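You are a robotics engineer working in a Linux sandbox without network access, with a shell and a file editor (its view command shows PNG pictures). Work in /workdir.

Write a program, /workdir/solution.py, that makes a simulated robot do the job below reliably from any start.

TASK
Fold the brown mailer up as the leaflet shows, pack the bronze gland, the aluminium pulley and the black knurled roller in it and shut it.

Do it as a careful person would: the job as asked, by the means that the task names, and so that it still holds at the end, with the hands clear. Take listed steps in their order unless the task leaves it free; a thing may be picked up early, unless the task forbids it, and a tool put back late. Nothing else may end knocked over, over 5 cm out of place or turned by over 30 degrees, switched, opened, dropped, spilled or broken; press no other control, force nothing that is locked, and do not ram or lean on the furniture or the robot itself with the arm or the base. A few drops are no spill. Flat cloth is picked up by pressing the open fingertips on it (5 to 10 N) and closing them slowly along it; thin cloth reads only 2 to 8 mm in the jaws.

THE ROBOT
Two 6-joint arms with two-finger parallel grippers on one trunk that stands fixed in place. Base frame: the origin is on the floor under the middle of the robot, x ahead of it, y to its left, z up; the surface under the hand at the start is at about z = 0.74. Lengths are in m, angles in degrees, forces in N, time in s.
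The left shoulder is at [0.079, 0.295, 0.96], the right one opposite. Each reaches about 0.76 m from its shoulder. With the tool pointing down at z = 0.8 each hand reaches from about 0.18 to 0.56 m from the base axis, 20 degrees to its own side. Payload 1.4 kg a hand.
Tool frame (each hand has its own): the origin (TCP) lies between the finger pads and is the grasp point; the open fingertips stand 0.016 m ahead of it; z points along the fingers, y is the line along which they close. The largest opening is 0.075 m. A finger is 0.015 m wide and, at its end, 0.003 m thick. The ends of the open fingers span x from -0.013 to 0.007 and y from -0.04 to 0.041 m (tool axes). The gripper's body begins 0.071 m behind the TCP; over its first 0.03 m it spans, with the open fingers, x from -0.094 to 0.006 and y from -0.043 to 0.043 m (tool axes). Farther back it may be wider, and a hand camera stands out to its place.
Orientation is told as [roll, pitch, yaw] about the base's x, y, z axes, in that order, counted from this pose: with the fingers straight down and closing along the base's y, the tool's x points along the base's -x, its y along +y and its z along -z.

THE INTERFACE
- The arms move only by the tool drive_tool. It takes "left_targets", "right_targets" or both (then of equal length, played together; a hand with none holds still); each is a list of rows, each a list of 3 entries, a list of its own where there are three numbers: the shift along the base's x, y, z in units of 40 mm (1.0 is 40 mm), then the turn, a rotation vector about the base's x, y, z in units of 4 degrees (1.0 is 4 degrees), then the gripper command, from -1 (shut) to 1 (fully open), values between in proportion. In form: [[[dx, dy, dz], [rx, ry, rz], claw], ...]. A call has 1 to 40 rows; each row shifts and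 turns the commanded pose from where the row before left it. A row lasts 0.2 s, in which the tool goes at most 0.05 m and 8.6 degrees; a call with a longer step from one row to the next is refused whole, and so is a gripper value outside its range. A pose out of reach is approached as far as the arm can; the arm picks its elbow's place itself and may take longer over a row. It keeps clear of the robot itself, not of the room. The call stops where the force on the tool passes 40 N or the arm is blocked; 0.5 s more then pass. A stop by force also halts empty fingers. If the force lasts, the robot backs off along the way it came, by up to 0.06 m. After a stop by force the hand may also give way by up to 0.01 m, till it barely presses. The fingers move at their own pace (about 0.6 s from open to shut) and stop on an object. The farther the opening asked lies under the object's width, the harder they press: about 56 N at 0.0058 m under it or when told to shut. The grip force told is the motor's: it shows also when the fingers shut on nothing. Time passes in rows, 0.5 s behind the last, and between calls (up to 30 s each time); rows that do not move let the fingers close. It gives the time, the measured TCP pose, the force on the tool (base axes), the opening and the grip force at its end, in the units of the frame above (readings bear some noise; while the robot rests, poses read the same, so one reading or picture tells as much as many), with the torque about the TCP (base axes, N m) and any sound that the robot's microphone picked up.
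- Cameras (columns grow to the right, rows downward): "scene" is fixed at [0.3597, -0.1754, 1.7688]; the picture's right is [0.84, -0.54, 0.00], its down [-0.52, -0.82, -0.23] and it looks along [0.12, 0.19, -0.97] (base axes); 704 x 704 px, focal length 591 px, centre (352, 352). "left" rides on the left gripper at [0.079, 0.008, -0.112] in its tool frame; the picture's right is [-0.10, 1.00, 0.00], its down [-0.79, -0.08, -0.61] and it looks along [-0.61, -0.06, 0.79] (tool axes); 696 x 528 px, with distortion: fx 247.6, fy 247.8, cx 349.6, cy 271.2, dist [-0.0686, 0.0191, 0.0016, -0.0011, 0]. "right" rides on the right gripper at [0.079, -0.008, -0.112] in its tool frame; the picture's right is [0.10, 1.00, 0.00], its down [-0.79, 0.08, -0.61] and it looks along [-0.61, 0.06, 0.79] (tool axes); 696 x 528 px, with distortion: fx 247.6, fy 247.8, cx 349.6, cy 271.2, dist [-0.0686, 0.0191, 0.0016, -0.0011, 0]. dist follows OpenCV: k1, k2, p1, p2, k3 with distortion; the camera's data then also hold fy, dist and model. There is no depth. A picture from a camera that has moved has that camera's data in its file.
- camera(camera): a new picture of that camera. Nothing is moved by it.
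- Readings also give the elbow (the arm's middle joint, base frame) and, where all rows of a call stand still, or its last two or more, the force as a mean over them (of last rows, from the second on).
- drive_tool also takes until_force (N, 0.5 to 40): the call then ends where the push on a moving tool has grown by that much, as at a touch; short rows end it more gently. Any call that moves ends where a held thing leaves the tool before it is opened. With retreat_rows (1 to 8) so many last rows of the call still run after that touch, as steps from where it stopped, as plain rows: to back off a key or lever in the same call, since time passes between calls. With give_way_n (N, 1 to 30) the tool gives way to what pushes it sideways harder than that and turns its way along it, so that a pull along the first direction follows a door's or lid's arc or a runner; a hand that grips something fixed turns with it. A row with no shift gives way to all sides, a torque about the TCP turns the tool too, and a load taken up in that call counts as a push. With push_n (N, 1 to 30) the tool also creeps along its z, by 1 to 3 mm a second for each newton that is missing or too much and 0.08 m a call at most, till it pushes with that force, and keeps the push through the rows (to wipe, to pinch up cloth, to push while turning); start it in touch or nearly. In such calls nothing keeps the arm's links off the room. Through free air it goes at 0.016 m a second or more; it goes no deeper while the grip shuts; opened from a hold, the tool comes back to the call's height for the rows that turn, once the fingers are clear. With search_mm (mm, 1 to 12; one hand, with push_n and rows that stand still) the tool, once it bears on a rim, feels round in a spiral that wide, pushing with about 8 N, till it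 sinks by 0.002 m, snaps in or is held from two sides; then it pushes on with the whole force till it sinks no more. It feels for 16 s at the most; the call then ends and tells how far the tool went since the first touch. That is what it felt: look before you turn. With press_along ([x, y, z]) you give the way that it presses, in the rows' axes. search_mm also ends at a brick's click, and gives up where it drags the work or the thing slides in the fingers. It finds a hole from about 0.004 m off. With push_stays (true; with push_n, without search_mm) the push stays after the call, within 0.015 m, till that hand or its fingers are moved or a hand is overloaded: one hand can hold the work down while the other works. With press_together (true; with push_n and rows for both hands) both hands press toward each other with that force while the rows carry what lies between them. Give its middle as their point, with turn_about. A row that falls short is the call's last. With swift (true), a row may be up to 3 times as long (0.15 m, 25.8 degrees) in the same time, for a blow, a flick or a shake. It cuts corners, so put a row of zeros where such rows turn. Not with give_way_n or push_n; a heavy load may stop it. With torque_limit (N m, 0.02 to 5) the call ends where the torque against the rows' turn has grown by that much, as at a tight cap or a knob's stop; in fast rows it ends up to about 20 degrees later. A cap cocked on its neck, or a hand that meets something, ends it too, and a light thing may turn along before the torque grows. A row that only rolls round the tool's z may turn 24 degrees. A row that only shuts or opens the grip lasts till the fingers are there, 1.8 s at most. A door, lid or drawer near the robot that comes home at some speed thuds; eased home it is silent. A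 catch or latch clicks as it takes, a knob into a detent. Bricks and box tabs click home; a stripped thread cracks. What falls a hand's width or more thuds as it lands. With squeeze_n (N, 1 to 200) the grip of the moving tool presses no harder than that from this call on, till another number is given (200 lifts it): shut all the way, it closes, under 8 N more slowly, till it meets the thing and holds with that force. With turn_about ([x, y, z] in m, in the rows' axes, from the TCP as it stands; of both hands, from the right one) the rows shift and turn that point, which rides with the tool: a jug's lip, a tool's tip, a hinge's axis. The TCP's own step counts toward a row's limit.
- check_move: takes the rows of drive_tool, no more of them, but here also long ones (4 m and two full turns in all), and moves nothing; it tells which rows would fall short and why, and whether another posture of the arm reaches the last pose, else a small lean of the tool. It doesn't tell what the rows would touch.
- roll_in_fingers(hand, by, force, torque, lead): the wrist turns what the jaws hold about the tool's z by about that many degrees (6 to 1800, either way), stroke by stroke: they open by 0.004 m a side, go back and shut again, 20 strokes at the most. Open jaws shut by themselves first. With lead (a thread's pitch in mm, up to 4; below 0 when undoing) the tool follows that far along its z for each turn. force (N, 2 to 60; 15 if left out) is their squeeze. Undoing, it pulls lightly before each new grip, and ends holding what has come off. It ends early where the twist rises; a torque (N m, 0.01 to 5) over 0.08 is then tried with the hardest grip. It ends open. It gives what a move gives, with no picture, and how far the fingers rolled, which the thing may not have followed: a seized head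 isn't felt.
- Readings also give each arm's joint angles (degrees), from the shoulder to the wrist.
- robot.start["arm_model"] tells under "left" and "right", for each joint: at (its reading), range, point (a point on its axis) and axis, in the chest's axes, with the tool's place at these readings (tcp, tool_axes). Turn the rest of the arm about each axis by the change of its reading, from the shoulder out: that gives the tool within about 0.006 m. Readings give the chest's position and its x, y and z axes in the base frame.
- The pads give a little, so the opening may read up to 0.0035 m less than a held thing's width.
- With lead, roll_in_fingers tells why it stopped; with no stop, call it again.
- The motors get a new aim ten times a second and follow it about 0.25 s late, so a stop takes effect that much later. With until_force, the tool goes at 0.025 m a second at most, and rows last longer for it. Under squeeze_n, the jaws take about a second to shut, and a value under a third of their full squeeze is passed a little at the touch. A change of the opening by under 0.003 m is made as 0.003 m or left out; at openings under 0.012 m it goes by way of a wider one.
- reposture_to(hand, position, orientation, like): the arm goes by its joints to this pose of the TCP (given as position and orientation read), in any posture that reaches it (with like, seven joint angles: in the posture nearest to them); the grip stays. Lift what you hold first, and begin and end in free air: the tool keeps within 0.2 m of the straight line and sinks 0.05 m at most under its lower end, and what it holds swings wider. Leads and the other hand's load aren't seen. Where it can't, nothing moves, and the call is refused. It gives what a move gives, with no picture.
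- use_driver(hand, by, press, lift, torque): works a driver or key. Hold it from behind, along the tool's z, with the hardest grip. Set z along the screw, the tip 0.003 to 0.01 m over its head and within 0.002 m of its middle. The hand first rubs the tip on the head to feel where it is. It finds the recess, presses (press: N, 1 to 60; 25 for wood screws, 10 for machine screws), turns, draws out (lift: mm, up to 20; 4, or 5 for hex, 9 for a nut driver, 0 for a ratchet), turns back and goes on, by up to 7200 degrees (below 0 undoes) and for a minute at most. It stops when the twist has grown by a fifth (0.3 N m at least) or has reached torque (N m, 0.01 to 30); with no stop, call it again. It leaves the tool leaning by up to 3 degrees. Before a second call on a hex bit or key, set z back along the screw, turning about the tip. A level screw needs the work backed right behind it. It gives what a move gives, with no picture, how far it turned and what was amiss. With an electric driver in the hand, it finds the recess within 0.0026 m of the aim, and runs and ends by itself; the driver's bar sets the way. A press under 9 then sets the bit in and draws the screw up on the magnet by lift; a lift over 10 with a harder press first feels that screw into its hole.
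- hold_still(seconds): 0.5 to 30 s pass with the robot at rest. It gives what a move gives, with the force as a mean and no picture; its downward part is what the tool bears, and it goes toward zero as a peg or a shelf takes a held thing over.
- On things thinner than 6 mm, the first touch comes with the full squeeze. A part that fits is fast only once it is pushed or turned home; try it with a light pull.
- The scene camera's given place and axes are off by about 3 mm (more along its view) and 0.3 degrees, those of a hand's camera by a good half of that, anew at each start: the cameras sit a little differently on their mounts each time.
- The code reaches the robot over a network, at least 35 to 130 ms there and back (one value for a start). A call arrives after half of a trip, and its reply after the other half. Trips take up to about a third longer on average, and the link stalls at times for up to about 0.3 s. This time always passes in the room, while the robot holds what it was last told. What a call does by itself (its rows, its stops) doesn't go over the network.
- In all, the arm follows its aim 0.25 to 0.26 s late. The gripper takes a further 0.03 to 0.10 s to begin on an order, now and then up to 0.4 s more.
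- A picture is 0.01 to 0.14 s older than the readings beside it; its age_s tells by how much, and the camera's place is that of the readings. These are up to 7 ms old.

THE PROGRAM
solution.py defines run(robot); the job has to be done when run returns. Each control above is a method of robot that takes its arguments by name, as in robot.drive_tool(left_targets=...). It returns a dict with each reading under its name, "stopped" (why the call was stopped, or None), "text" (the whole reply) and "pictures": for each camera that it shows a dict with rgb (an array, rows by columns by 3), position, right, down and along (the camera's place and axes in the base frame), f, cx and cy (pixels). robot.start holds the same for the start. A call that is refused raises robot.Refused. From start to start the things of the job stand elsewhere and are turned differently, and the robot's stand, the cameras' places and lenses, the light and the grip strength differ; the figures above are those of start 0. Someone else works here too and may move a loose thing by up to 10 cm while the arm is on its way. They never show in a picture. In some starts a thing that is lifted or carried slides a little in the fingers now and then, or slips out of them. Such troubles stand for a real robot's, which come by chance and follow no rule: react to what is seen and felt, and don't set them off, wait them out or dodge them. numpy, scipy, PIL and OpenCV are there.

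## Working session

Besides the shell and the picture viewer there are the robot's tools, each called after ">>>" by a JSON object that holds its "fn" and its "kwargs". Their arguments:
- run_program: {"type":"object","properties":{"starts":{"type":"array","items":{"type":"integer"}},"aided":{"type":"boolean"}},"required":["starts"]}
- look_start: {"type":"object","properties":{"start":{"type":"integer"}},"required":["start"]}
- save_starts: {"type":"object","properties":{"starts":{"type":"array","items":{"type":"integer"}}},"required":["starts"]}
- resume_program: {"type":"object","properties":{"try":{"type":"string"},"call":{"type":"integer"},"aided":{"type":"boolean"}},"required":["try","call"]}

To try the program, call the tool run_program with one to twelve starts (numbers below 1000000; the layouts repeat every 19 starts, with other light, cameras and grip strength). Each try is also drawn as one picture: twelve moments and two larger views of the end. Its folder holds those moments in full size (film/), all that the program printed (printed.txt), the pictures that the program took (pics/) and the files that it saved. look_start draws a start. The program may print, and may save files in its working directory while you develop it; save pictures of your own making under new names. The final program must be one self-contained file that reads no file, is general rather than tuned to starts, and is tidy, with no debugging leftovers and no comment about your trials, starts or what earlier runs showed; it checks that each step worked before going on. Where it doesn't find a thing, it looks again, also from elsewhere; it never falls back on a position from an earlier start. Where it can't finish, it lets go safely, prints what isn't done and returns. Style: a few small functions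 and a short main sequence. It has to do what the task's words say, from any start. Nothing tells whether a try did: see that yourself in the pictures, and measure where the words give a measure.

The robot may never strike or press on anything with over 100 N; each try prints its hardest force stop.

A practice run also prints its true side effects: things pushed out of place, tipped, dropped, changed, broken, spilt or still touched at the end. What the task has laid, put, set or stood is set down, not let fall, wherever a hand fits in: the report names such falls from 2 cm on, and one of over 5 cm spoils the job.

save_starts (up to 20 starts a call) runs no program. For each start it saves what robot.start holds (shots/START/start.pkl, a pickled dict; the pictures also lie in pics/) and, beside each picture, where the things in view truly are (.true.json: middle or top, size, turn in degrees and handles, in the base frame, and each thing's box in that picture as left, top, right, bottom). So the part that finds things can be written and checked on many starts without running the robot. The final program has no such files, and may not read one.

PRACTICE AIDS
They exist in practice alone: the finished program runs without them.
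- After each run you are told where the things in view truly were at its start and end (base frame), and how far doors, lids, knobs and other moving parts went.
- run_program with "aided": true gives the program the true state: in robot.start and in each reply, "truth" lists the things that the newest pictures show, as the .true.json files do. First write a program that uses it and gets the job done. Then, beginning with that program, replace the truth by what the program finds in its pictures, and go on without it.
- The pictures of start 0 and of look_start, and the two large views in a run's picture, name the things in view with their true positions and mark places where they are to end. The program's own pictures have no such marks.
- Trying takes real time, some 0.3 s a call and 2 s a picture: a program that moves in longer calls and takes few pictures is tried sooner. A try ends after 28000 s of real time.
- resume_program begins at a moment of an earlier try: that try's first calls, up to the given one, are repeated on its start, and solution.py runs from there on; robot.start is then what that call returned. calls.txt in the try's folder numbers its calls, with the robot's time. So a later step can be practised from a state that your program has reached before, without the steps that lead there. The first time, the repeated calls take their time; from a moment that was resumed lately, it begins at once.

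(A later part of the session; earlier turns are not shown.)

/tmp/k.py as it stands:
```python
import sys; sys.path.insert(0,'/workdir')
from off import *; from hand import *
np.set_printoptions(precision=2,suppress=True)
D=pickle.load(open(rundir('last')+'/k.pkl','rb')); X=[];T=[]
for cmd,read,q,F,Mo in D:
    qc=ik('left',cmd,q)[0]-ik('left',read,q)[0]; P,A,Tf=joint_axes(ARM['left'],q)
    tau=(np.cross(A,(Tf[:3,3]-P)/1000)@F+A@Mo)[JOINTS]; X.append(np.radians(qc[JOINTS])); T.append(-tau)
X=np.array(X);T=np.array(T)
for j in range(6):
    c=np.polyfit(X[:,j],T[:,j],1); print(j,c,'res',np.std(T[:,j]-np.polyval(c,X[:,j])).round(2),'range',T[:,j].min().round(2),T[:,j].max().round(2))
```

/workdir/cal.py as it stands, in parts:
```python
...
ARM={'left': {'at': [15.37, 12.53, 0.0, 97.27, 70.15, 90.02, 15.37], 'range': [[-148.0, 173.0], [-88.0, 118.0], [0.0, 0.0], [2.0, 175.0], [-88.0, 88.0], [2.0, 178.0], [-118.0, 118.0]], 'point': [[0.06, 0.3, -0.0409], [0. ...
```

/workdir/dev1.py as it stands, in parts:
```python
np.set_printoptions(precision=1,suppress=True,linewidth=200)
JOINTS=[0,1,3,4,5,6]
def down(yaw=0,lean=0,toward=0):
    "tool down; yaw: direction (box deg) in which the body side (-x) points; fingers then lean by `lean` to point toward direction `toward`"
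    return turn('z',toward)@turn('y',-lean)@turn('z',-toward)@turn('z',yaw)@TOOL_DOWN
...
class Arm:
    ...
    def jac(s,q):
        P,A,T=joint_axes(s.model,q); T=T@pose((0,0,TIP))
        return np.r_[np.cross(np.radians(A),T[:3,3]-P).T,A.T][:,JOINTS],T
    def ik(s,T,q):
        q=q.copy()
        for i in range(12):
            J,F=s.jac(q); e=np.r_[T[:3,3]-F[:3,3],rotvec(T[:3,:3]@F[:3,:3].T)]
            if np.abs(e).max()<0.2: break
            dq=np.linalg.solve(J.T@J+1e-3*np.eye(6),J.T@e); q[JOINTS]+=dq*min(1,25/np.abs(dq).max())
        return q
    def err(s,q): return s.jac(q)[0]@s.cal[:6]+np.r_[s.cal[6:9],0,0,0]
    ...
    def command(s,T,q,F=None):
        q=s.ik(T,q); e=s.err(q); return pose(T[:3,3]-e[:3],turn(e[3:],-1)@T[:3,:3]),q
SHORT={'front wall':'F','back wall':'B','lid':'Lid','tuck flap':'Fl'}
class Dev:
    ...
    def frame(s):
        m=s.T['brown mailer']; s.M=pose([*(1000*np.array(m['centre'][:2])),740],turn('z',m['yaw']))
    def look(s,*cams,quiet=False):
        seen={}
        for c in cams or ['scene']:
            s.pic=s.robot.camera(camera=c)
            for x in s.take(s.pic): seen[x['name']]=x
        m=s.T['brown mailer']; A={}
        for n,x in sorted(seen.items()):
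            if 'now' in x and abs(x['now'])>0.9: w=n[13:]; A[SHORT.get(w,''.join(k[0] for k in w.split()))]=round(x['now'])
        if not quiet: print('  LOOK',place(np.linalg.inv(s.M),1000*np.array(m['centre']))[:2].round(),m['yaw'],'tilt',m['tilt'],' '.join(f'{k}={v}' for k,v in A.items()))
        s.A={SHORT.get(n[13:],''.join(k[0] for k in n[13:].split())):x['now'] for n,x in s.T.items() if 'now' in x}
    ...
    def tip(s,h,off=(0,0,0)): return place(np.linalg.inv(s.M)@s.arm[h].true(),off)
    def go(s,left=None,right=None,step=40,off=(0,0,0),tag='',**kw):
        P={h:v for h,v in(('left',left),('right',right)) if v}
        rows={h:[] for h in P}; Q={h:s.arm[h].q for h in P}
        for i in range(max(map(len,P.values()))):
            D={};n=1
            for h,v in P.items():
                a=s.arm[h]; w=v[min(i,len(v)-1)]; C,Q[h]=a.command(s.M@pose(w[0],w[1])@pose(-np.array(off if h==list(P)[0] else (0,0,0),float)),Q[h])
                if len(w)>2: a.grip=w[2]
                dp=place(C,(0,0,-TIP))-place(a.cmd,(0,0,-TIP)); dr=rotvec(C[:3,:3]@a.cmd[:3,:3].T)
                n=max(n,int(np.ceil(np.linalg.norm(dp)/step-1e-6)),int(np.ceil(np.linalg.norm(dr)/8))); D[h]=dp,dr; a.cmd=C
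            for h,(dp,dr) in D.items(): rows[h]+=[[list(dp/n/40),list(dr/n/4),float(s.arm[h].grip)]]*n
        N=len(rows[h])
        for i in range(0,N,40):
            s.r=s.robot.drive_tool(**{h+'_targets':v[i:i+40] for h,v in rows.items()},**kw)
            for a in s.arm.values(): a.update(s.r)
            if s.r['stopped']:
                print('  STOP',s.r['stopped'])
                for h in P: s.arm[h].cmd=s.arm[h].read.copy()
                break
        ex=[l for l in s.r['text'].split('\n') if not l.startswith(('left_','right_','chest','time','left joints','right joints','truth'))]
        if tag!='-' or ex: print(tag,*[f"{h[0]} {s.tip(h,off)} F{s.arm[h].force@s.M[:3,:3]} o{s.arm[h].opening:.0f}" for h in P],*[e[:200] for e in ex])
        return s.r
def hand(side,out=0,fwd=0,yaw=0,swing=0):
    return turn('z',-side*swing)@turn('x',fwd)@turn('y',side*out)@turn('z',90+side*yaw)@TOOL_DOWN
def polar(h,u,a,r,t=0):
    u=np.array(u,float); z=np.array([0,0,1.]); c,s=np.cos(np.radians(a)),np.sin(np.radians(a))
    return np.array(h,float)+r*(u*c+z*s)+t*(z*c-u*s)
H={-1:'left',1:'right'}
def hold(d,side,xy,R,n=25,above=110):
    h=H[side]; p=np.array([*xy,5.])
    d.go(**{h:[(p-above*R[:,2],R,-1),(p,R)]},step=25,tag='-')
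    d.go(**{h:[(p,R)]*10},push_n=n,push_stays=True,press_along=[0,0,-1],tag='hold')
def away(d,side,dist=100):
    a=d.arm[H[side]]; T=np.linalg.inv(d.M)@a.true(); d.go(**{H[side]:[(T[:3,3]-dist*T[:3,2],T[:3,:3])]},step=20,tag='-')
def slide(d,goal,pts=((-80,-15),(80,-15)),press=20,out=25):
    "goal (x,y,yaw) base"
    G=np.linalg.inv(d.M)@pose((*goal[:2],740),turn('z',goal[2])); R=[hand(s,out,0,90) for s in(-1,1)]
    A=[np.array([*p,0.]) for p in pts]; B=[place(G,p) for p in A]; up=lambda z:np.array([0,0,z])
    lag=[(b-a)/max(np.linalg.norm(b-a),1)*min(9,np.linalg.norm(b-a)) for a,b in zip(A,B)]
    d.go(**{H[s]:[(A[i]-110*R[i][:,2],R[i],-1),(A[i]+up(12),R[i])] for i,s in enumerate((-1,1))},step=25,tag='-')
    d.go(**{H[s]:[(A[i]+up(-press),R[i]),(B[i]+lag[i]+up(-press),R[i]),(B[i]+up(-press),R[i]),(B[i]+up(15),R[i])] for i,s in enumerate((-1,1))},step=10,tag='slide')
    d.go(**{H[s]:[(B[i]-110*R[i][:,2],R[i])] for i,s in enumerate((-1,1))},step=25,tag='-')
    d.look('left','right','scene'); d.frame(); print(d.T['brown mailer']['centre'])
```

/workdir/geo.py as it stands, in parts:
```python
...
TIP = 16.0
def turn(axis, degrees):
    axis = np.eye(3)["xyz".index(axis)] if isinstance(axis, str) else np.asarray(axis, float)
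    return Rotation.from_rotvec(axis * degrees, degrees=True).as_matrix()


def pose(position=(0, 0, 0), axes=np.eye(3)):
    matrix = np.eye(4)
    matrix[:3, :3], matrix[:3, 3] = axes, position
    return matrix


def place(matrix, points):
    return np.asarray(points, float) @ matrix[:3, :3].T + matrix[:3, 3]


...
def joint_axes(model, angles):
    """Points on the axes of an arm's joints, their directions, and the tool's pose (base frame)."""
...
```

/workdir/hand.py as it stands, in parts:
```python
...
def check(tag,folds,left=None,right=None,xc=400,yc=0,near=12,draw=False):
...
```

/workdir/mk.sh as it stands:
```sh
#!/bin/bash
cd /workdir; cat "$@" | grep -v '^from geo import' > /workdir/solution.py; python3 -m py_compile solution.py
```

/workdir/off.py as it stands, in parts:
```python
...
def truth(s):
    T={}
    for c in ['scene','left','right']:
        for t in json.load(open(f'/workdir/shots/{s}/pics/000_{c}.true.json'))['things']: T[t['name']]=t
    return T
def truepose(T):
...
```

```bash
cd /workdir; cat >> /tmp/k.py <<'E'
from scipy.optimize import least_squares
def res(lk,show=False):
    K=np.exp(lk)[[0,0,0,1,2,3]]; r=[]
    for cmd,read,q,F,Mo in D:
        P,A,Tf=joint_axes(ARM['left'],q); tip=place(Tf,(0,0,TIP)); J=(np.cross(A,(tip-P)/1000).T)[:,JOINTS]; C=J@np.diag(1/K)@J.T
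        f=-np.linalg.solve(C,(cmd-read)[:3,3]/1000); r.append(f-F)
        if show: print(f.round(),F.round(),(cmd-read)[:3,3].round(),end=' | ')
    return np.ravel(r)
r=least_squares(res,np.log([80,10,10,10])); print(np.exp(r.x),np.std(r.fun),np.std(res(np.log([80,10,10,10]))))
D=D[::3]; res(np.log([80,10,10,10]),True)
E
python3 /tmp/k.py | tail -n +7
```

```text
[69.74 11.6  14.06  1.49] 1.0497938728466143 1.1336256932451736
[ 0. -0.  2.] [-2. -0.  1.] [-2.  0. -4.] | [-1.  2. 13.] [-1.  2. 13.] [ -3. -11. -29.] | [ 0. -0. 13.] [ 2.  0. 14.] [-15.   3. -30.] | [-5.  3. 12.] [-3.  1.  9.] [ -3.  -0. -19.] | [-7.  3. 18.] [-5.  0. 15.] [ -1.  12. -34.] | [-11.   7.  27.] [-11.   5.  26.] [ -3.  -0. -43.] | [ 0.  3. 10.] [-2.  1.  8.] [ -4.   0. -30.] | [-2.  4.  9.] [-4.  3.  8.] [  9.  -1. -31.] | 
```

```bash
cd /workdir
python3 - <<'E'
s=open('dev1.py').read()
s=s.replace("""        q=s.ik(T,q); e=s.err(q); return pose(T[:3,3]-e[:3],turn(e[3:],-1)@T[:3,:3]),q""","""        q=s.ik(T,q); e=s.err(q); C=pose(T[:3,3]-e[:3],turn(e[3:],-1)@T[:3,:3])
        if F is not None and np.any(F):
            J,A=s.jac(q); dq=np.zeros(7); dq[JOINTS]=np.degrees(np.degrees(J[:3].T@F)/1000/KP); B=s.jac(q+dq)[1]
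            C=pose(C[:3,3]+B[:3,3]-A[:3,3],B[:3,:3]@A[:3,:3].T@C[:3,:3])
        return C,q""").replace("JOINTS=[0,1,3,4,5,6]","JOINTS=[0,1,3,4,5,6]; KP=np.array([80,80,80,10,10,10.])")
s=s.replace("""w=v[min(i,len(v)-1)]; C,Q[h]=a.command(s.M@pose(w[0],w[1])@pose(-np.array(off if h==list(P)[0] else (0,0,0),float)),Q[h])
                if len(w)>2: a.grip=w[2]""","""w=v[min(i,len(v)-1)]; F=None
                for x in w[2:]:
                    if np.ndim(x): F=s.M[:3,:3]@np.array(x,float)
                    else: a.grip=x
                C,Q[h]=a.command(s.M@pose(w[0],w[1])@pose(-np.array(off if h==list(P)[0] else (0,0,0),float)),Q[h],F)""")
s=s.replace("""    d.go(**{h:[(p,R)]*10},push_n=n,push_stays=True,press_along=[0,0,-1],tag='hold')""","""    d.go(**{h:[(p-[0,0,2],R,(0,0,-n))]},step=12,tag='hold')""").replace("n=25,above","n=22,above")
s=s.replace("d.go(**{H[side]:[(T[:3,3]-dist*T[:3,2],T[:3,:3])]},step=20,tag='-')","d.go(**{H[side]:[(T[:3,3],T[:3,:3]),(T[:3,3]-dist*T[:3,2],T[:3,:3])]},step=15,tag='-')")
s=s.replace("""[(A[i]+up(-press),R[i]),(B[i]+lag[i]+up(-press),R[i]),(B[i]+up(-press),R[i]),(B[i]+up(15),R[i])]""","""[(A[i]+up(2),R[i]),(A[i]+up(2),R[i],up(-press)),(A[i]+up(2),R[i],up(-press)+lag[i]),(B[i]+up(2),R[i],up(-press)+lag[i]),(B[i]+up(2),R[i],up(-press)),(B[i]+up(2),R[i]),(B[i]+up(15),R[i])]""")
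s=s.replace("press=20,out=25","press=6,out=20").replace("*min(9,np.linalg.norm(b-a))","*0.4*press")
open('dev1.py','w').write(s)
E
cat > e.py <<'E'
def back_lift(d):
    hold(d,1,(25,-10),hand(1,25,0,90),above=70)
    R=hand(-1,0,3,90); h=(-108,54,0); u=(0,1,0)
    d.go(left=[([-135,131,120],R,-1),([-135,131,12],R)],tag='-')
    d.go(left=[([-135,129,0],R,(0,0,-1.5)),([-120,123,0],R,(1,0,-1.5)),([-106,120,0],R,(1.5,0,-1.5))],step=4); d.look('left')
    d.go(left=[([-107,119,0],R,(0,-7,-1.5))],step=5)
    Rf=lambda a:hand(-1,np.interp(a,[20,80],[0,25]),np.interp(a,[0,35,106],[3,3,58]),90)
    C=lambda a:(polar(h,u,a,65),Rf(a),polar((0,0,0),u,a,-np.interp(a,[0,50,100],[7,5,3]),np.interp(a,[0,8],[0,3.5])))
    for a in range(0,70,15):
        d.go(left=[C(a+5),C(a+10),C(a+15)],step=5,tag=f'a={a+15}'); d.look('left','right')
    away(d,-1,60); d.look('left','right','scene'); away(d,1,80); d.frame()
def run(robot):
    d=Dev(robot,16)
    back_lift(d); slide(d,(380,0,-90))
E
./mk.sh geo.py fit0.py cal.py dev1.py e.py
```

```text
(no output)
```

>>> {"fn": "run_program", "kwargs": {"starts": [16], "aided": true}}

```text
start 16: the program ran to its end; ended at 40 s after 32 calls; force stops 0; side effects: none; picture: runs/017_start16/film.png
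truly, at the start (base frame, m): brown mailer middle [0.313, 0.054, 0.741], turned -97.0 degrees; bronze gland middle [0.54, 0.201, 0.748], turned 119.0 degrees; brown mailer inside top [0.317, 0.054, 0.743], turned -97.0 degrees; aluminium pulley middle [0.314, 0.379, 0.748], turned 23.0 degrees; black knurled roller middle [0.449, -0.222, 0.748], turned 167.0 degrees; brown mailer left wall top middle [0.334, 0.221, 0.741], turned to 0.0 degrees (shut 90.0, open 0.0); brown mailer left outer wall middle [0.329, 0.184, 0.741], turned to -0.0 degrees (shut 90.0, open 0.0); brown mailer left inner wall middle [0.338, 0.256, 0.741], turned to 0.0 degrees (shut 90.0, open 0.0); brown mailer left back ear middle [0.413, 0.161, 0.741], turned to 0.0 degrees (shut 90.0, open 0.0); brown mailer left front ear middle [0.243, 0.183, 0.741], turned to -0.0 degrees (shut 90.0, open 0.0); brown mailer right outer wall middle [0.297, -0.076, 0.741], turned to -0.0 degrees (shut 90.0, open 0.0); brown mailer right front ear middle [0.213, -0.053, 0.741], turned to -0.0 degrees (shut 90.0, open 0.0); brown mailer right wall top middle [0.292, -0.113, 0.741], turned to 0.0 degrees (shut 90.0, open 0.0); brown mailer front wall middle [0.227, 0.065, 0.741], turned to 0.0 degrees (shut 90.0, open 0.0); brown mailer right inner wall middle [0.288, -0.148, 0.741], turned to 0.0 degrees (shut 90.0, open 0.0); brown mailer right back ear middle [0.383, -0.075, 0.741], turned to 0.0 degrees (shut 90.0, open 0.0)
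truly, at the end (base frame, m): brown mailer middle [0.349, 0.024, 0.742], turned -90.0 degrees; bronze gland middle [0.542, 0.203, 0.748], turned 121.0 degrees; brown mailer inside top [0.353, 0.024, 0.743], turned -90.0 degrees; aluminium pulley middle [0.314, 0.379, 0.748], turned 23.0 degrees; black knurled roller middle [0.449, -0.222, 0.748], turned 167.0 degrees; brown mailer right outer wall middle [0.349, -0.107, 0.742], turned to 0.0 degrees (shut 90.0, open 0.0); brown mailer right wall top middle [0.349, -0.144, 0.742], turned to 0.0 degrees (shut 90.0, open 0.0); brown mailer left outer wall middle [0.349, 0.156, 0.742], turned to 0.0 degrees (shut 90.0, open 0.0); brown mailer right inner wall middle [0.35, -0.179, 0.742], turned to 0.0 degrees (shut 90.0, open 0.0); brown mailer left wall top middle [0.349, 0.192, 0.742], turned to -0.0 degrees (shut 90.0, open 0.0); brown mailer left back ear middle [0.435, 0.143, 0.742], turned to 0.0 degrees (shut 90.0, open 0.0); brown mailer right back ear middle [0.435, -0.095, 0.742], turned to 0.1 degrees (shut 90.0, open 0.0); brown mailer right front ear middle [0.264, -0.095, 0.742], turned to 0.0 degrees (shut 90.0, open 0.0); brown mailer left front ear middle [0.263, 0.143, 0.742], turned to 0.0 degrees (shut 90.0, open 0.0); brown mailer left inner wall middle [0.349, 0.228, 0.742], turned to -0.0 degrees (shut 90.0, open 0.0); brown mailer back wall middle [0.436, 0.024, 0.742], turned to -0.0 degrees (shut 90.0, open 0.0)
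truly, parts that move: brown mailer left wall top turns from 90 (shut) to 0 (open) degrees: 0 at the start, 0 to 0 on the way, -0 at the end; brown mailer left outer wall turns from 90 (shut) to 0 (open) degrees: -0 at the start, -0 to -0 on the way, 0 at the end; brown mailer left inner wall turns from 90 (shut) to 0 (open) degrees: 0 at the start, 0 to 0 on the way, -0 at the end; brown mailer left back ear turns from 90 (shut) to 0 (open) degrees: 0 at the start, 0 to 0 on the way, 0 at the end; brown mailer left front ear turns from 90 (shut) to 0 (open) degrees: -0 at the start, -0 to -0 on the way, 0 at the end; brown mailer right outer wall turns from 90 (shut) to 0 (open) degrees: -0 at the start, -0 to -0 on the way, 0 at the end; brown mailer right front ear turns from 90 (shut) to 0 (open) degrees: -0 at the start, -0 to -0 on the way, 0 at the end; brown mailer right wall top turns from 90 (shut) to 0 (open) degrees: 0 at the start, 0 to 0 on the way, 0 at the end
hold r [ 32.4 -11.1   4. ] F[ 1.3 -0.7 24.5] o0
 l [-105.8  119.8   -0. ] F[-2.  -1.8  2.5] o0
  LOOK [0. 0.] -97.0 tilt 0 
 l [-106.9  116.    -0.4] F[1.2 7.6 0.7] o0
a=15 l [-122.7   59.    10.1] F[-1.2  0.5 -0.2] o0
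  LOOK [ 0. -4.] -95.0 tilt 0 
a=30 l [-119.6   49.5   22.9] F[ 0.3 -0.5  0.2] o0
  LOOK [ 0. -4.] -95.0 tilt 0 
a=45 l [-118.3   40.3   27.9] F[ 0.6  2.2 -0.1] o0
  LOOK [ 0. -4.] -95.0 tilt 0 
a=60 l [-117.7   30.3   28.7] F[ 0.8  1.1 -0.5] o0
  LOOK [ 0. -4.] -95.0 tilt 0 
a=75 l [-117.5   20.2   28.7] F[ 1.2  0.  -1.3] o0
  LOOK [ 0. -4.] -95.0 tilt 0 
  LOOK [ 0. -4.] -95.0 tilt 0 
slide l [-37.9  47.1   9.3] F[-0.3  0.2 -0.2] o0 r [128.7  63.7  10.1] F[ 0.4 -0.4 -1.3] o0
  LOOK [26. 42.] -90.0 tilt 0 
[0.349, 0.024, 0.742]
```

```bash
cd /workdir; sed -i "s/A\[SHORT.get(w,''.join(k\[0\] for k in w.split()))\]=round(x\['now'\])/A[SHORT.get(w,''.join(k[0] for k in w.split()))]=round(x['now'])/" dev1.py; cat > e.py <<'E'
def run(robot):
    d=Dev(robot,16)
    hold(d,1,(15,-10),hand(1,25,0,90),above=70,n=27)
    for P,lean in((7,-3),(9,-15)):
        R=hand(-1,0,lean,90); h=(-108,54,0); u=(0,1,0)
        d.go(left=[([-135,131,60],R,-1),([-135,131,12],R)],tag='-')
        d.go(left=[([-135,129,0],R,(0,0,-1.5)),([-120,123,0],R,(1,0,-1.5)),([-108,120,0],R,(1.5,0,-1.5))],step=4,tag='-')
        d.go(left=[([-108,119,0],R,(0,-P,-1.5))],step=5); d.look('left')
        for z,f in((0,0),(0,1),(0,2),(1,3),(3,3.5),(6,4),(10,4)):
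            d.go(left=[([-108,119,z],R,(0,-P,f))],step=2); d.look('left',quiet=True); print(d.A['B'],d.A['lbe'])
            if d.tip('left')[1]<105: break
        away(d,-1,60); d.look('left'); d.frame()
E
./mk.sh geo.py fit0.py cal.py dev1.py e.py
```

```text
(no output)
```

>>> {"fn": "run_program", "kwargs": {"starts": [16], "aided": true}}

```text
start 16: the program ran to its end; ended at 38 s after 28 calls; force stops 0; side effects: parts mailer is still touched; picture: runs/018_start16/film.png
truly, at the start (base frame, m): brown mailer middle [0.313, 0.054, 0.741], turned -97.0 degrees; bronze gland middle [0.54, 0.201, 0.748], turned 119.0 degrees; brown mailer inside top [0.317, 0.054, 0.743], turned -97.0 degrees; aluminium pulley middle [0.314, 0.379, 0.748], turned 23.0 degrees; black knurled roller middle [0.449, -0.222, 0.748], turned 167.0 degrees; brown mailer left wall top middle [0.334, 0.221, 0.741], turned to 0.0 degrees (shut 90.0, open 0.0); brown mailer left outer wall middle [0.329, 0.184, 0.741], turned to -0.0 degrees (shut 90.0, open 0.0); brown mailer left inner wall middle [0.338, 0.256, 0.741], turned to 0.0 degrees (shut 90.0, open 0.0); brown mailer left back ear middle [0.413, 0.161, 0.741], turned to 0.0 degrees (shut 90.0, open 0.0); brown mailer left front ear middle [0.243, 0.183, 0.741], turned to -0.0 degrees (shut 90.0, open 0.0); brown mailer right outer wall middle [0.297, -0.076, 0.741], turned to -0.0 degrees (shut 90.0, open 0.0); brown mailer right front ear middle [0.213, -0.053, 0.741], turned to -0.0 degrees (shut 90.0, open 0.0); brown mailer right wall top middle [0.292, -0.113, 0.741], turned to 0.0 degrees (shut 90.0, open 0.0); brown mailer front wall middle [0.227, 0.065, 0.741], turned to 0.0 degrees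 (shut 90.0, open 0.0); brown mailer right inner wall middle [0.288, -0.148, 0.741], turned to 0.0 degrees (shut 90.0, open 0.0); brown mailer right back ear middle [0.383, -0.075, 0.741], turned to 0.0 degrees (shut 90.0, open 0.0)
truly, at the end (base frame, m): brown mailer middle [0.304, 0.054, 0.741], turned -91.0 degrees; bronze gland middle [0.54, 0.201, 0.748], turned 119.0 degrees; brown mailer inside top [0.308, 0.053, 0.743], turned -91.0 degrees; aluminium pulley middle [0.314, 0.379, 0.748], turned 23.0 degrees; black knurled roller middle [0.449, -0.222, 0.748], turned 167.0 degrees; brown mailer left lid wing middle [0.479, 0.161, 0.742], turned to 0.0 degrees (shut 90.0, open 0.0); brown mailer front wall middle [0.217, 0.056, 0.742], turned to 0.0 degrees (shut 90.0, open 0.0); brown mailer left back ear middle [0.392, 0.17, 0.742], turned to 0.1 degrees (shut 90.0, open 0.0); brown mailer back wall middle [0.391, 0.051, 0.741], turned to 0.0 degrees (shut 90.0, open 0.0); brown mailer right outer wall middle [0.301, -0.078, 0.742], turned to 0.0 degrees (shut 90.0, open 0.0); brown mailer right front ear middle [0.215, -0.063, 0.742], turned to 0.0 degrees (shut 90.0, open 0.0); brown mailer lid middle [0.476, 0.049, 0.742], turned to 0.0 degrees (shut 90.0, open 0.0); brown mailer right back ear middle [0.387, -0.067, 0.742], turned to 0.1 degrees (shut 90.0, open 0.0); brown mailer left outer wall middle [0.307, 0.185, 0.742], turned to 0.0 degrees (shut 90.0, open 0.0); brown mailer left front ear middle [0.221, 0.174, 0.742], turned to 0.0 degrees (shut 90.0, open 0.0); brown mailer tuck flap middle [0.558, 0.047, 0.742], turned to -0.0 degrees (shut 90.0, open 0.0)
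truly, parts that move: brown mailer left wall top turns from 90 (shut) to 0 (open) degrees: 0 at the start, 0 to 0 on the way, -0 at the end; brown mailer left outer wall turns from 90 (shut) to 0 (open) degrees: -0 at the start, -0 to -0 on the way, 0 at the end; brown mailer left inner wall turns from 90 (shut) to 0 (open) degrees: 0 at the start, 0 to 0 on the way, -0 at the end; brown mailer left back ear turns from 90 (shut) to 0 (open) degrees: 0 at the start, 0 to 1.5 on the way, 0.1 at the end; brown mailer left front ear turns from 90 (shut) to 0 (open) degrees: -0 at the start, -0 to -0 on the way, 0 at the end; brown mailer right outer wall turns from 90 (shut) to 0 (open) degrees: -0 at the start, -0 to -0 on the way, 0 at the end; brown mailer right front ear turns from 90 (shut) to 0 (open) degrees: -0 at the start, -0 to -0 on the way, 0 at the end; brown mailer right wall top turns from 90 (shut) to 0 (open) degrees: 0 at the start, 0 to 0 on the way, -0 at the end
hold r [ 25.1 -11.9   0.1] F[-0.3  0.1 27.5] o0
 l [-108.5  115.7   -0.1] F[0.5 6.7 1.8] o0
  LOOK [0. 0.] -97.0 tilt 0 
 l [-108.7  115.7    0.3] F[0.4 8.1 0.7] o0
-0.0 0.1
 l [-109.   115.3    0.3] F[ 0.5  4.8 -1.5] o0
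0.0 0.1
 l [-110.   113.     0.7] F[0.4 6.8 0.1] o0
0.0 0.6
 l [-110.4  112.5    1.9] F[-0.6  5.2 -1.1] o0
0.8 0.7
 l [-110.4  112.4    3.9] F[ 0.4  5.5 -1.6] o0
2.6 1.5
 l [-121.1   77.4   11. ] F[ 0.8  0.8 -0.4] o0
-0.0 1.1
  LOOK [ 0. -2.] -96.0 tilt 0 lbe=1
 l [-108.3  109.1    1.1] F[2.  7.  1.7] o0
  LOOK [ 0. -3.] -94.0 tilt 0 
 l [-113.6  100.1    2.4] F[-0.8  7.4 -0.8] o0
0.0 0.1
  LOOK [ 1. -7.] -91.0 tilt 0
```

```bash
cd /workdir; cat > e.py <<'E'
def run(robot):
    d=Dev(robot,16)
    hold(d,-1,(-15,238),hand(-1,25,25,0),above=70,n=25); P=6
    for g,lean in((-1,0),(-1,15),(-1,30),(-1,48),(1,12),(1,30),(1,45),(1,58)):
        R=turn('y',lean)@hand(1,0,12,0); s=np.sign(R[0,1]); off=np.array([0,s*(38.7 if g>0 else 0),0]); z0=1.5*np.sin(np.radians(lean))+1
        kw=dict(off=off,tag='-'); x=82.5; y=245
        d.go(right=[([x+14,y,70],R,g),([x+14,y,12],R),([x+12,y,z0],R,(0,0,-1.5))],step=12,**kw)
        d.go(right=[([x+1.5,y,z0],R,(0,0,-1.5)),([x+1.5,y,z0],R,(-P,0,-1.5))],step=4,**kw)
        log=[]
        for f in(0,1,2,3,4,5,6,7):
            d.go(right=[([x+1.5,y,z0],R,(-P,0,f))],step=2,**kw); t=d.tip('right',off); F=d.arm['right'].force@d.M[:3,:3]
            log.append(f'{f}:{t[0]-x:.1f},{t[2]:.1f}({F[0]:.0f},{F[2]:.0f})')
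            if t[2]>8 or t[0]<x-10: break
        print(g,lean,*log); robot.camera(camera='right')
        d.go(right=[([x+14,y,70],R,g)],step=12,**kw); d.look('right',quiet=True); d.frame()
E
./mk.sh geo.py fit0.py cal.py dev1.py e.py
```

```text
(no output)
```

>>> {"fn": "run_program", "kwargs": {"starts": [16], "aided": true}}

```text
start 16: the program ran to its end; ended at 83 s after 50 calls; force stops 0; side effects: parts mailer flap is still touched; picture: runs/019_start16/film.png
truly, at the start (base frame, m): brown mailer middle [0.313, 0.054, 0.741], turned -97.0 degrees; bronze gland middle [0.54, 0.201, 0.748], turned 119.0 degrees; brown mailer inside top [0.317, 0.054, 0.743], turned -97.0 degrees; aluminium pulley middle [0.314, 0.379, 0.748], turned 23.0 degrees; black knurled roller middle [0.449, -0.222, 0.748], turned 167.0 degrees; brown mailer left wall top middle [0.334, 0.221, 0.741], turned to 0.0 degrees (shut 90.0, open 0.0); brown mailer left outer wall middle [0.329, 0.184, 0.741], turned to -0.0 degrees (shut 90.0, open 0.0); brown mailer left inner wall middle [0.338, 0.256, 0.741], turned to 0.0 degrees (shut 90.0, open 0.0); brown mailer left back ear middle [0.413, 0.161, 0.741], turned to 0.0 degrees (shut 90.0, open 0.0); brown mailer left front ear middle [0.243, 0.183, 0.741], turned to -0.0 degrees (shut 90.0, open 0.0); brown mailer right outer wall middle [0.297, -0.076, 0.741], turned to -0.0 degrees (shut 90.0, open 0.0); brown mailer right front ear middle [0.213, -0.053, 0.741], turned to -0.0 degrees (shut 90.0, open 0.0); brown mailer right wall top middle [0.292, -0.113, 0.741], turned to 0.0 degrees (shut 90.0, open 0.0); brown mailer front wall middle [0.227, 0.065, 0.741], turned to 0.0 degrees (shut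 90.0, open 0.0); brown mailer right inner wall middle [0.288, -0.148, 0.741], turned to 0.0 degrees (shut 90.0, open 0.0); brown mailer right back ear middle [0.383, -0.075, 0.741], turned to 0.0 degrees (shut 90.0, open 0.0)
truly, at the end (base frame, m): brown mailer middle [0.313, 0.054, 0.742], turned -97.0 degrees; bronze gland middle [0.54, 0.201, 0.748], turned 119.0 degrees; brown mailer inside top [0.317, 0.053, 0.743], turned -97.0 degrees; aluminium pulley middle [0.314, 0.379, 0.748], turned 23.0 degrees; black knurled roller middle [0.449, -0.222, 0.748], turned 167.0 degrees; brown mailer tuck flap middle [0.566, 0.022, 0.741], turned to 0.0 degrees (shut 90.0, open 0.0); brown mailer lid middle [0.485, 0.032, 0.742], turned to -0.0 degrees (shut 90.0, open 0.0); brown mailer left lid wing middle [0.498, 0.143, 0.742], turned to 0.0 degrees (shut 90.0, open 0.0); brown mailer right lid wing middle [0.471, -0.078, 0.742], turned to 0.0 degrees (shut 90.0, open 0.0); brown mailer back wall middle [0.4, 0.043, 0.742], turned to 0.0 degrees (shut 90.0, open 0.0); brown mailer left back ear middle [0.413, 0.161, 0.742], turned to 0.0 degrees (shut 90.0, open 0.0); leaflet middle [0.727, 0.095, 0.873], turned -80.0 degrees; brown mailer right back ear middle [0.384, -0.075, 0.742], turned to -0.0 degrees (shut 90.0, open 0.0); brown mailer left outer wall middle [0.33, 0.184, 0.741], turned to 0.0 degrees (shut 90.0, open 0.0); brown mailer right outer wall middle [0.297, -0.077, 0.742], turned to -0.0 degrees (shut 90.0, open 0.0); brown mailer right wall top middle [0.293, -0.113, 0.741], turned to -0.0 degrees (shut 90.0, open 0.0)
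truly, parts that move: brown mailer left wall top turns from 90 (shut) to 0 (open) degrees: 0 at the start, 0 to 0 on the way, -0 at the end; brown mailer left outer wall turns from 90 (shut) to 0 (open) degrees: -0 at the start, -0 to -0 on the way, 0 at the end; brown mailer left inner wall turns from 90 (shut) to 0 (open) degrees: 0 at the start, 0 to 0 on the way, 0 at the end; brown mailer left back ear turns from 90 (shut) to 0 (open) degrees: 0 at the start, 0 to 0 on the way, 0 at the end; brown mailer left front ear turns from 90 (shut) to 0 (open) degrees: -0 at the start, -0 to -0 on the way, -0 at the end; brown mailer right outer wall turns from 90 (shut) to 0 (open) degrees: -0 at the start, -0 to -0 on the way, -0 at the end; brown mailer right front ear turns from 90 (shut) to 0 (open) degrees: -0 at the start, -0 to -0 on the way, 0 at the end; brown mailer right wall top turns from 90 (shut) to 0 (open) degrees: 0 at the start, 0 to 0 on the way, -0 at the end
 arm can't take that pose from this posture; short by 0.006 m and 0.0 degrees) stops so far: 1
- r [ 93.6 237.1  71.4] F[-1.4  1.7 -1.1] o0 right hand out of reach, approached as far as the arm can: row 2 (row 2: the arm can't take that pose from this posture; short by 0.005 m and 0.0 degrees) stops so far: 1
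- r [ 89.6 241.9  82.5] F[ 1.4 -0.6  0.3] o0 stops so far: 1
-1 0 0:7.1,82.5(1,0)
- r [ 98.1 236.8  83. ] F[-1.1  0.4 -0.6] o0 right hand out of reach, approached as far as the arm can: row 2 (row 2: the arm can't take that pose from this posture; short by 0.012 m and 1.0 degrees) stops so far: 1
- r [100.8 235.4  16.8] F[-0.8  1.3  0.8] o0 stops so far: 1
- r [ 52.6 237.1  27.4] F[-1.8  3.6 -0.4] o0 stops so far: 1
- r [ 49.3 239.3  32.1] F[-1.4  2.2 -1.1] o0 stops so far: 1
-1 15 0:-33.2,32.1(-1,-1)
- r [ 99.2 238.4  83. ] F[-0.4  1.5  0.5] o0 stops so far: 1
- r [102.4 234.9  13.2] F[ 0.3  0.5 -0.2] o0 stops so far: 1
- r [ 61.6 231.6  24.6] F[ 0.8 -3.   0.3] o0 stops so far: 1
- r [ 58.  234.3  29.5] F[-0.4  0.9  0.2] o0 stops so far: 1
-1 30 0:-24.5,29.5(-0,0)
- r [ 99.6 236.9  80.5] F[ 0.1 -0.6 -0.1] o0 stops so far: 1
- r [102.4 236.8  12. ] F[ 1.  -2.6  1.1] o0 stops so far: 1
- r [ 69.9 228.   21.2] F[ 0.5 -0.1 -0.1] o0 stops so far: 1
- r [ 66.2 230.2  27.7] F[ 1.   0.  -1.3] o0 stops so far: 1
-1 48 0:-16.3,27.7(1,-1)
- r [ 98.8 235.6  81.5] F[-0.1 -0.9 -0.2] o0 stops so far: 1
- r [102.9 235.6  14.3] F[ 2.1 -3.7  0.7] o75 stops so far: 1
- r [ 55.1 237.3  20. ] F[2.  0.8 0.6] o75 stops so far: 1
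- r [ 55.5 236.   22. ] F[ 2.6 -1.3 -1.1] o75 stops so far: 1
1 12 0:-27.0,22.0(3,-1)
- r [ 98.4 237.   83.1] F[-1.7  3.8  0.3] o75 stops so far: 1
- r [102.3 234.   14.5] F[ 0.7 -0.6  0.5] o75 stops so far: 1
- r [ 60.3 231.5  22.1] F[ 0.2  0.4 -0.8] o75 stops so far: 1
- r [ 54.5 236.3  30.2] F[ 0.4 -0.2  0.2] o75 stops so far: 1
1 30 0:-28.0,30.2(0,0)
- r [ 98.7 237.   82.1] F[-1.5  0.3 -0.7] o75 stops so far: 1
- r [102.8 234.8  13.2] F[-0.3 -0.7 -0.2] o75 stops so far: 1
- r [ 66.3 231.   24. ] F[ 0.5 -2.7 -0.2] o75 stops so far: 1
- r [ 62.5 233.2  29. ] F[ 0.6 -0.5  0.3] o75 stops so far: 1
1 45 0:-20.0,29.0(1,0)
- r [ 99.3 236.5  81.4] F[-0.4 -1.3  0.2] o75 stops so far: 1
- r [101.6 234.5  13.7] F[-0.1 -2.4  1.7] o75 stops so far: 1
- r [ 73.  227.2  20.1] F[ 0.2 -0.8  0.3] o75 stops so far: 1
- r [ 68.8 230.   25.8] F[ 0.2  2.1 -0.8] o75 stops so far: 1
1 58 0:-13.7,25.8(0,-1)
- r [ 99.8 235.7  81.8] F[ 0.2 -0.6 -1.1] o75 stops so far: 1
```

```bash
cd /workdir; python3 - <<'E'
s=open('dev1.py').read()
s=s.replace("'truth'))]","'truth','stops so far'))]")
s=s.replace("        ex=[l for l","""        for h in P:
            a=s.arm[h]; w=P[h][-1]; gap=np.linalg.norm((a.cmd-a.read)[:3,3])
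            if gap>7 and not any(np.ndim(x) for x in w[2:]) and np.linalg.norm(a.force)<3.5: print('  GAP',h,(a.cmd-a.read)[:3,3])
            if f'{h} hand out of reach' in s.r['text']: a.cmd=a.read.copy()
        ex=[l for l""").replace("e[:200] for e in ex","e.split('as far as the arm can')[-1][:130] for e in ex")
open('dev1.py','w').write(s)
E
sed -i 's/hand(1,0,12,0)/hand(1,0,24,0)/; s/y=245/y=238/' e.py; ./mk.sh geo.py fit0.py cal.py dev1.py e.py
cat > /tmp/c.py <<'E'
import sys; sys.path.insert(0,'/workdir')
from hand import *
for lean in(0,15,30,58): check(str(lean),{},left=([-15,238,3],hand(-1,25,25,0),0),right=([96,238,70],turn('y',lean)@hand(1,0,24,0),0),xc=313,yc=30)
E
python3 /tmp/c.py; grep -m3 -n STOP runs/019*/printed.txt | cut -c1-250
```

```text
0 L: lid/f1+=5 flap/f0+=-2 | R:
15 L: lid/f1+=5 flap/f0+=-2 | R:
30 L: lid/f1+=5 flap/f0+=-2 | R:
58 L: lid/f1+=5 flap/f0+=-2 | R:
1:  STOP stopped in row 15 (left hand): the arm was blocked (hand on something outside); the commanded pose is now the measured one
```

>>> {"fn": "run_program", "kwargs": {"starts": [16], "aided": true}}

```text
start 16: the program ran to its end; ended at 121 s after 71 calls; force stops 0; side effects: parts mailer flap is still touched; picture: runs/020_start16/film.png
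truly, at the start (base frame, m): brown mailer middle [0.313, 0.054, 0.741], turned -97.0 degrees; bronze gland middle [0.54, 0.201, 0.748], turned 119.0 degrees; brown mailer inside top [0.317, 0.054, 0.743], turned -97.0 degrees; aluminium pulley middle [0.314, 0.379, 0.748], turned 23.0 degrees; black knurled roller middle [0.449, -0.222, 0.748], turned 167.0 degrees; brown mailer left wall top middle [0.334, 0.221, 0.741], turned to 0.0 degrees (shut 90.0, open 0.0); brown mailer left outer wall middle [0.329, 0.184, 0.741], turned to -0.0 degrees (shut 90.0, open 0.0); brown mailer left inner wall middle [0.338, 0.256, 0.741], turned to 0.0 degrees (shut 90.0, open 0.0); brown mailer left back ear middle [0.413, 0.161, 0.741], turned to 0.0 degrees (shut 90.0, open 0.0); brown mailer left front ear middle [0.243, 0.183, 0.741], turned to -0.0 degrees (shut 90.0, open 0.0); brown mailer right outer wall middle [0.297, -0.076, 0.741], turned to -0.0 degrees (shut 90.0, open 0.0); brown mailer right front ear middle [0.213, -0.053, 0.741], turned to -0.0 degrees (shut 90.0, open 0.0); brown mailer right wall top middle [0.292, -0.113, 0.741], turned to 0.0 degrees (shut 90.0, open 0.0); brown mailer front wall middle [0.227, 0.065, 0.741], turned to 0.0 degrees (shut 90.0, open 0.0); brown mailer right inner wall middle [0.288, -0.148, 0.741], turned to 0.0 degrees (shut 90.0, open 0.0); brown mailer right back ear middle [0.383, -0.075, 0.741], turned to 0.0 degrees (shut 90.0, open 0.0)
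truly, at the end (base frame, m): brown mailer middle [0.319, 0.07, 0.742], turned -86.0 degrees; bronze gland middle [0.544, 0.209, 0.748], turned 112.0 degrees; brown mailer inside top [0.323, 0.07, 0.743], turned -86.0 degrees; aluminium pulley middle [0.314, 0.379, 0.748], turned 23.0 degrees; black knurled roller middle [0.449, -0.222, 0.748], turned 167.0 degrees; brown mailer tuck flap middle [0.572, 0.088, 0.742], turned to 0.0 degrees (shut 90.0, open 0.0); brown mailer lid middle [0.491, 0.082, 0.741], turned to -0.0 degrees (shut 90.0, open 0.0); brown mailer right lid wing middle [0.498, -0.029, 0.742], turned to 0.0 degrees (shut 90.0, open 0.0); brown mailer back wall middle [0.405, 0.076, 0.742], turned to -0.0 degrees (shut 90.0, open 0.0); brown mailer left lid wing middle [0.483, 0.193, 0.742], turned to 0.0 degrees (shut 90.0, open 0.0); brown mailer right back ear middle [0.412, -0.042, 0.742], turned to 0.0 degrees (shut 90.0, open 0.0); leaflet middle [0.727, 0.095, 0.873], turned -80.0 degrees; brown mailer left back ear middle [0.395, 0.195, 0.742], turned to 0.0 degrees (shut 90.0, open 0.0); brown mailer right outer wall middle [0.328, -0.061, 0.742], turned to 0.0 degrees (shut 90.0, open 0.0); brown mailer right wall top middle [0.33, -0.097, 0.742], turned to -0.0 degrees (shut 90.0, open 0.0); brown mailer right inner wall middle [0.333, -0.133, 0.742], turned to -0.0 degrees (shut 90.0, open 0.0)
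truly, parts that move: brown mailer left wall top turns from 90 (shut) to 0 (open) degrees: 0 at the start, 0 to 0 on the way, 0 at the end; brown mailer left outer wall turns from 90 (shut) to 0 (open) degrees: -0 at the start, -0 to -0 on the way, 0 at the end; brown mailer left inner wall turns from 90 (shut) to 0 (open) degrees: 0 at the start, 0 to 0 on the way, 0 at the end; brown mailer left back ear turns from 90 (shut) to 0 (open) degrees: 0 at the start, 0 to 0 on the way, 0 at the end; brown mailer left front ear turns from 90 (shut) to 0 (open) degrees: -0 at the start, -0 to -0 on the way, -0 at the end; brown mailer right outer wall turns from 90 (shut) to 0 (open) degrees: -0 at the start, -0 to -0 on the way, 0 at the end; brown mailer right front ear turns from 90 (shut) to 0 (open) degrees: -0 at the start, -0 to -0 on the way, 0 at the end; brown mailer right wall top turns from 90 (shut) to 0 (open) degrees: 0 at the start, 0 to 0 on the way, -0 at the end
  STOP stopped in row 15 (left hand): the arm was blocked (hand on something outside); the commanded pose is now the measured one
hold l [-16.  238.8   7.2] F[-0.9 -1.4  2. ] o0 stopped in row 15 (left hand): the arm was blocked (hand on something outside); the commanded pose is now the measured one
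-1 0 0:-5.8,6.4(4,1) 1:-7.3,7.3(3,0) 2:-7.6,6.8(4,-1) 3:-8.7,7.4(4,-2) 4:-45.5,23.2(-1,-2)
  GAP right [ 2.6 -0.6  6.7]
-1 15 0:-3.9,6.4(4,1) 1:-6.8,7.8(4,-1) 2:-43.2,26.3(0,0)
-1 30 0:-27.9,15.9(1,-0)
-1 48 0:-22.8,17.3(-1,-0)
1 12 0:2.4,6.3(6,1) 1:0.3,6.6(7,2) 2:-2.2,6.8(5,-3) 3:-4.2,7.6(4,-2) 4:-5.7,7.5(5,-2) 5:-5.9,7.8(4,-4) 6:-6.1,7.8(4,-4) 7:-6.1,7.6(7,-4)
  GAP right [11.1  6.3 24.7]
1 30 0:-4.4,6.2(3,5) 1:-5.9,6.3(4,2) 2:-9.1,7.2(2,-1) 3:-15.3,10.4(4,-0)
  GAP right [12.   7.7 26.5]
1 45 0:-8.6,6.3(4,2) 1:-10.7,6.9(2,1)
  GAP right [10.8  6.8 24.8]
1 58 0:-3.1,6.3(4,4) 1:-5.5,6.5(2,2) 2:-6.6,6.8(3,1) 3:-7.4,7.9(3,0) 4:-17.7,14.0(-2,0)
  GAP right [ 9.   7.  24.3]
```

```bash
cd /workdir
python3 - <<'E'
from off import *
for s in range(19):
    T=truth(s); M=truepose(T); I=np.linalg.inv(M)
    print(s,M[:2,3].round(),round(np.degrees(np.arctan2(M[1,0],M[0,0]))),[(n[0],*(1000*np.array(T[n]['centre'][:2])).round().astype(int).tolist()) for n in('bronze gland','aluminium pulley','black knurled roller') if n in T], T.get('leaflet',{}).get('centre'),T.get('leaflet',{}).get('yaw'))
E
```

```text
0 [438.  74.] -60 [('b', 469, 304), ('a', 770, 261), ('b', 632, -307)] None None
1 [400. -45.] -100 [('b', 366, 366), ('a', 541, 176), ('b', 541, -247)] None None
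2 [456. 145.] -171 [('b', 443, 372), ('a', 562, 320), ('b', 416, -260)] None None
3 [ 432. -168.] -40 [('b', 375, 171), ('a', 547, 244), ('b', 476, -385)] None None
4 [500.  -4.] 35 [('b', 380, 416), ('a', 486, 318), ('b', 382, -178)] None None
5 [394.  85.] -47 [('b', 487, 342), ('a', 339, 380), ('b', 581, -125)] None None
6 [525.  49.] 106 [('b', 621, 323), ('a', 325, 308), ('b', 372, -167)] None None
7 [269. -10.] -84 [('b', 514, 248), ('a', 586, 149), ('b', 381, -418)] None None
8 [358. -80.] -30 [('b', 319, 351), ('a', 505, 363), ('b', 428, -306)] None None
9 [ 425. -101.] -95 [('b', 473, 302), ('a', 536, 180), ('b', 561, -396)] None None
10 [371.  37.] -101 [('b', 336, 265), ('a', 535, 243), ('b', 556, -235)] None None
11 [399.  38.] -85 [('b', 603, 240), ('a', 517, 208), ('b', 636, -250)] None None
12 [475.  12.] 62 [('b', 477, 348), ('a', 478, 262), ('b', 645, -257)] None None
13 [302.  59.] -103 [('b', 531, 331), ('a', 428, 360), ('b', 456, -191)] None None
14 [471. -88.] -27 [('b', 360, 215), ('a', 474, 243), ('b', 498, -361)] None None
15 [548.  84.] 131 [('b', 366, 162), ('a', 528, 380), ('b', 431, -221)] None None
16 [313.  54.] -97 [('b', 540, 201), ('a', 314, 379), ('b', 449, -222)] None None
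17 [396. 111.] -131 [('b', 441, 463), ('a', 311, 430), ('b', 507, -155)] None None
18 [282. 126.] -102 [('b', 497, 301), ('a', 447, 465), ('b', 455, -144)] None None
```

```bash
cd /workdir; cat > e.py <<'E'
def run(robot):
    d=Dev(robot,16)
    d.go(left=[([-260,20,120],down(90))],tag='-')
    hold(d,1,(-190,10),hand(1,42,0,0),above=70,n=17); P=5
    for g,lean in((-1,0),(-1,15),(-1,30),(-1,48),(-.4,15),(-.4,30),(-.4,45),(-.4,58)):
        R=hand(-1,lean,0,0); s=-np.sign(R[0,1]); off=np.array([0,s*(12.5 if g>-1 else 0),0]); z0=1.5*np.sin(np.radians(lean))
        kw=dict(off=off,tag='-'); x=-235.5; y=0
        d.go(left=[([x-14,y,50],R,g),([x-14,y,12],R),([x-12,y,z0],R,(0,0,-1.5))],step=12,**kw)
        d.go(left=[([x-1.5,y,z0],R,(0,0,-1.5)),([x-1.5,y,z0],R,(P,0,-1.5))],step=4,**kw)
        log=[]
        for f in(0,1,2,3,4,5,6):
            d.go(left=[([x-1.5,y,z0],R,(P,0,f))],step=2,**kw); t=d.tip('left',off); F=d.arm['left'].force@d.M[:3,:3]
            log.append(f'{f}:{t[0]-x:.1f},{t[2]:.1f}({F[0]:.0f},{F[2]:.0f})')
            if t[2]>6 or t[0]>x+10: break
        print(g,lean,*log); d.look('left')
        d.go(left=[([x-14,y,50],R,g)],step=12,**kw); d.look('left',quiet=True); d.frame()
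E
./mk.sh geo.py fit0.py cal.py dev1.py e.py
```

```text
(no output)
```

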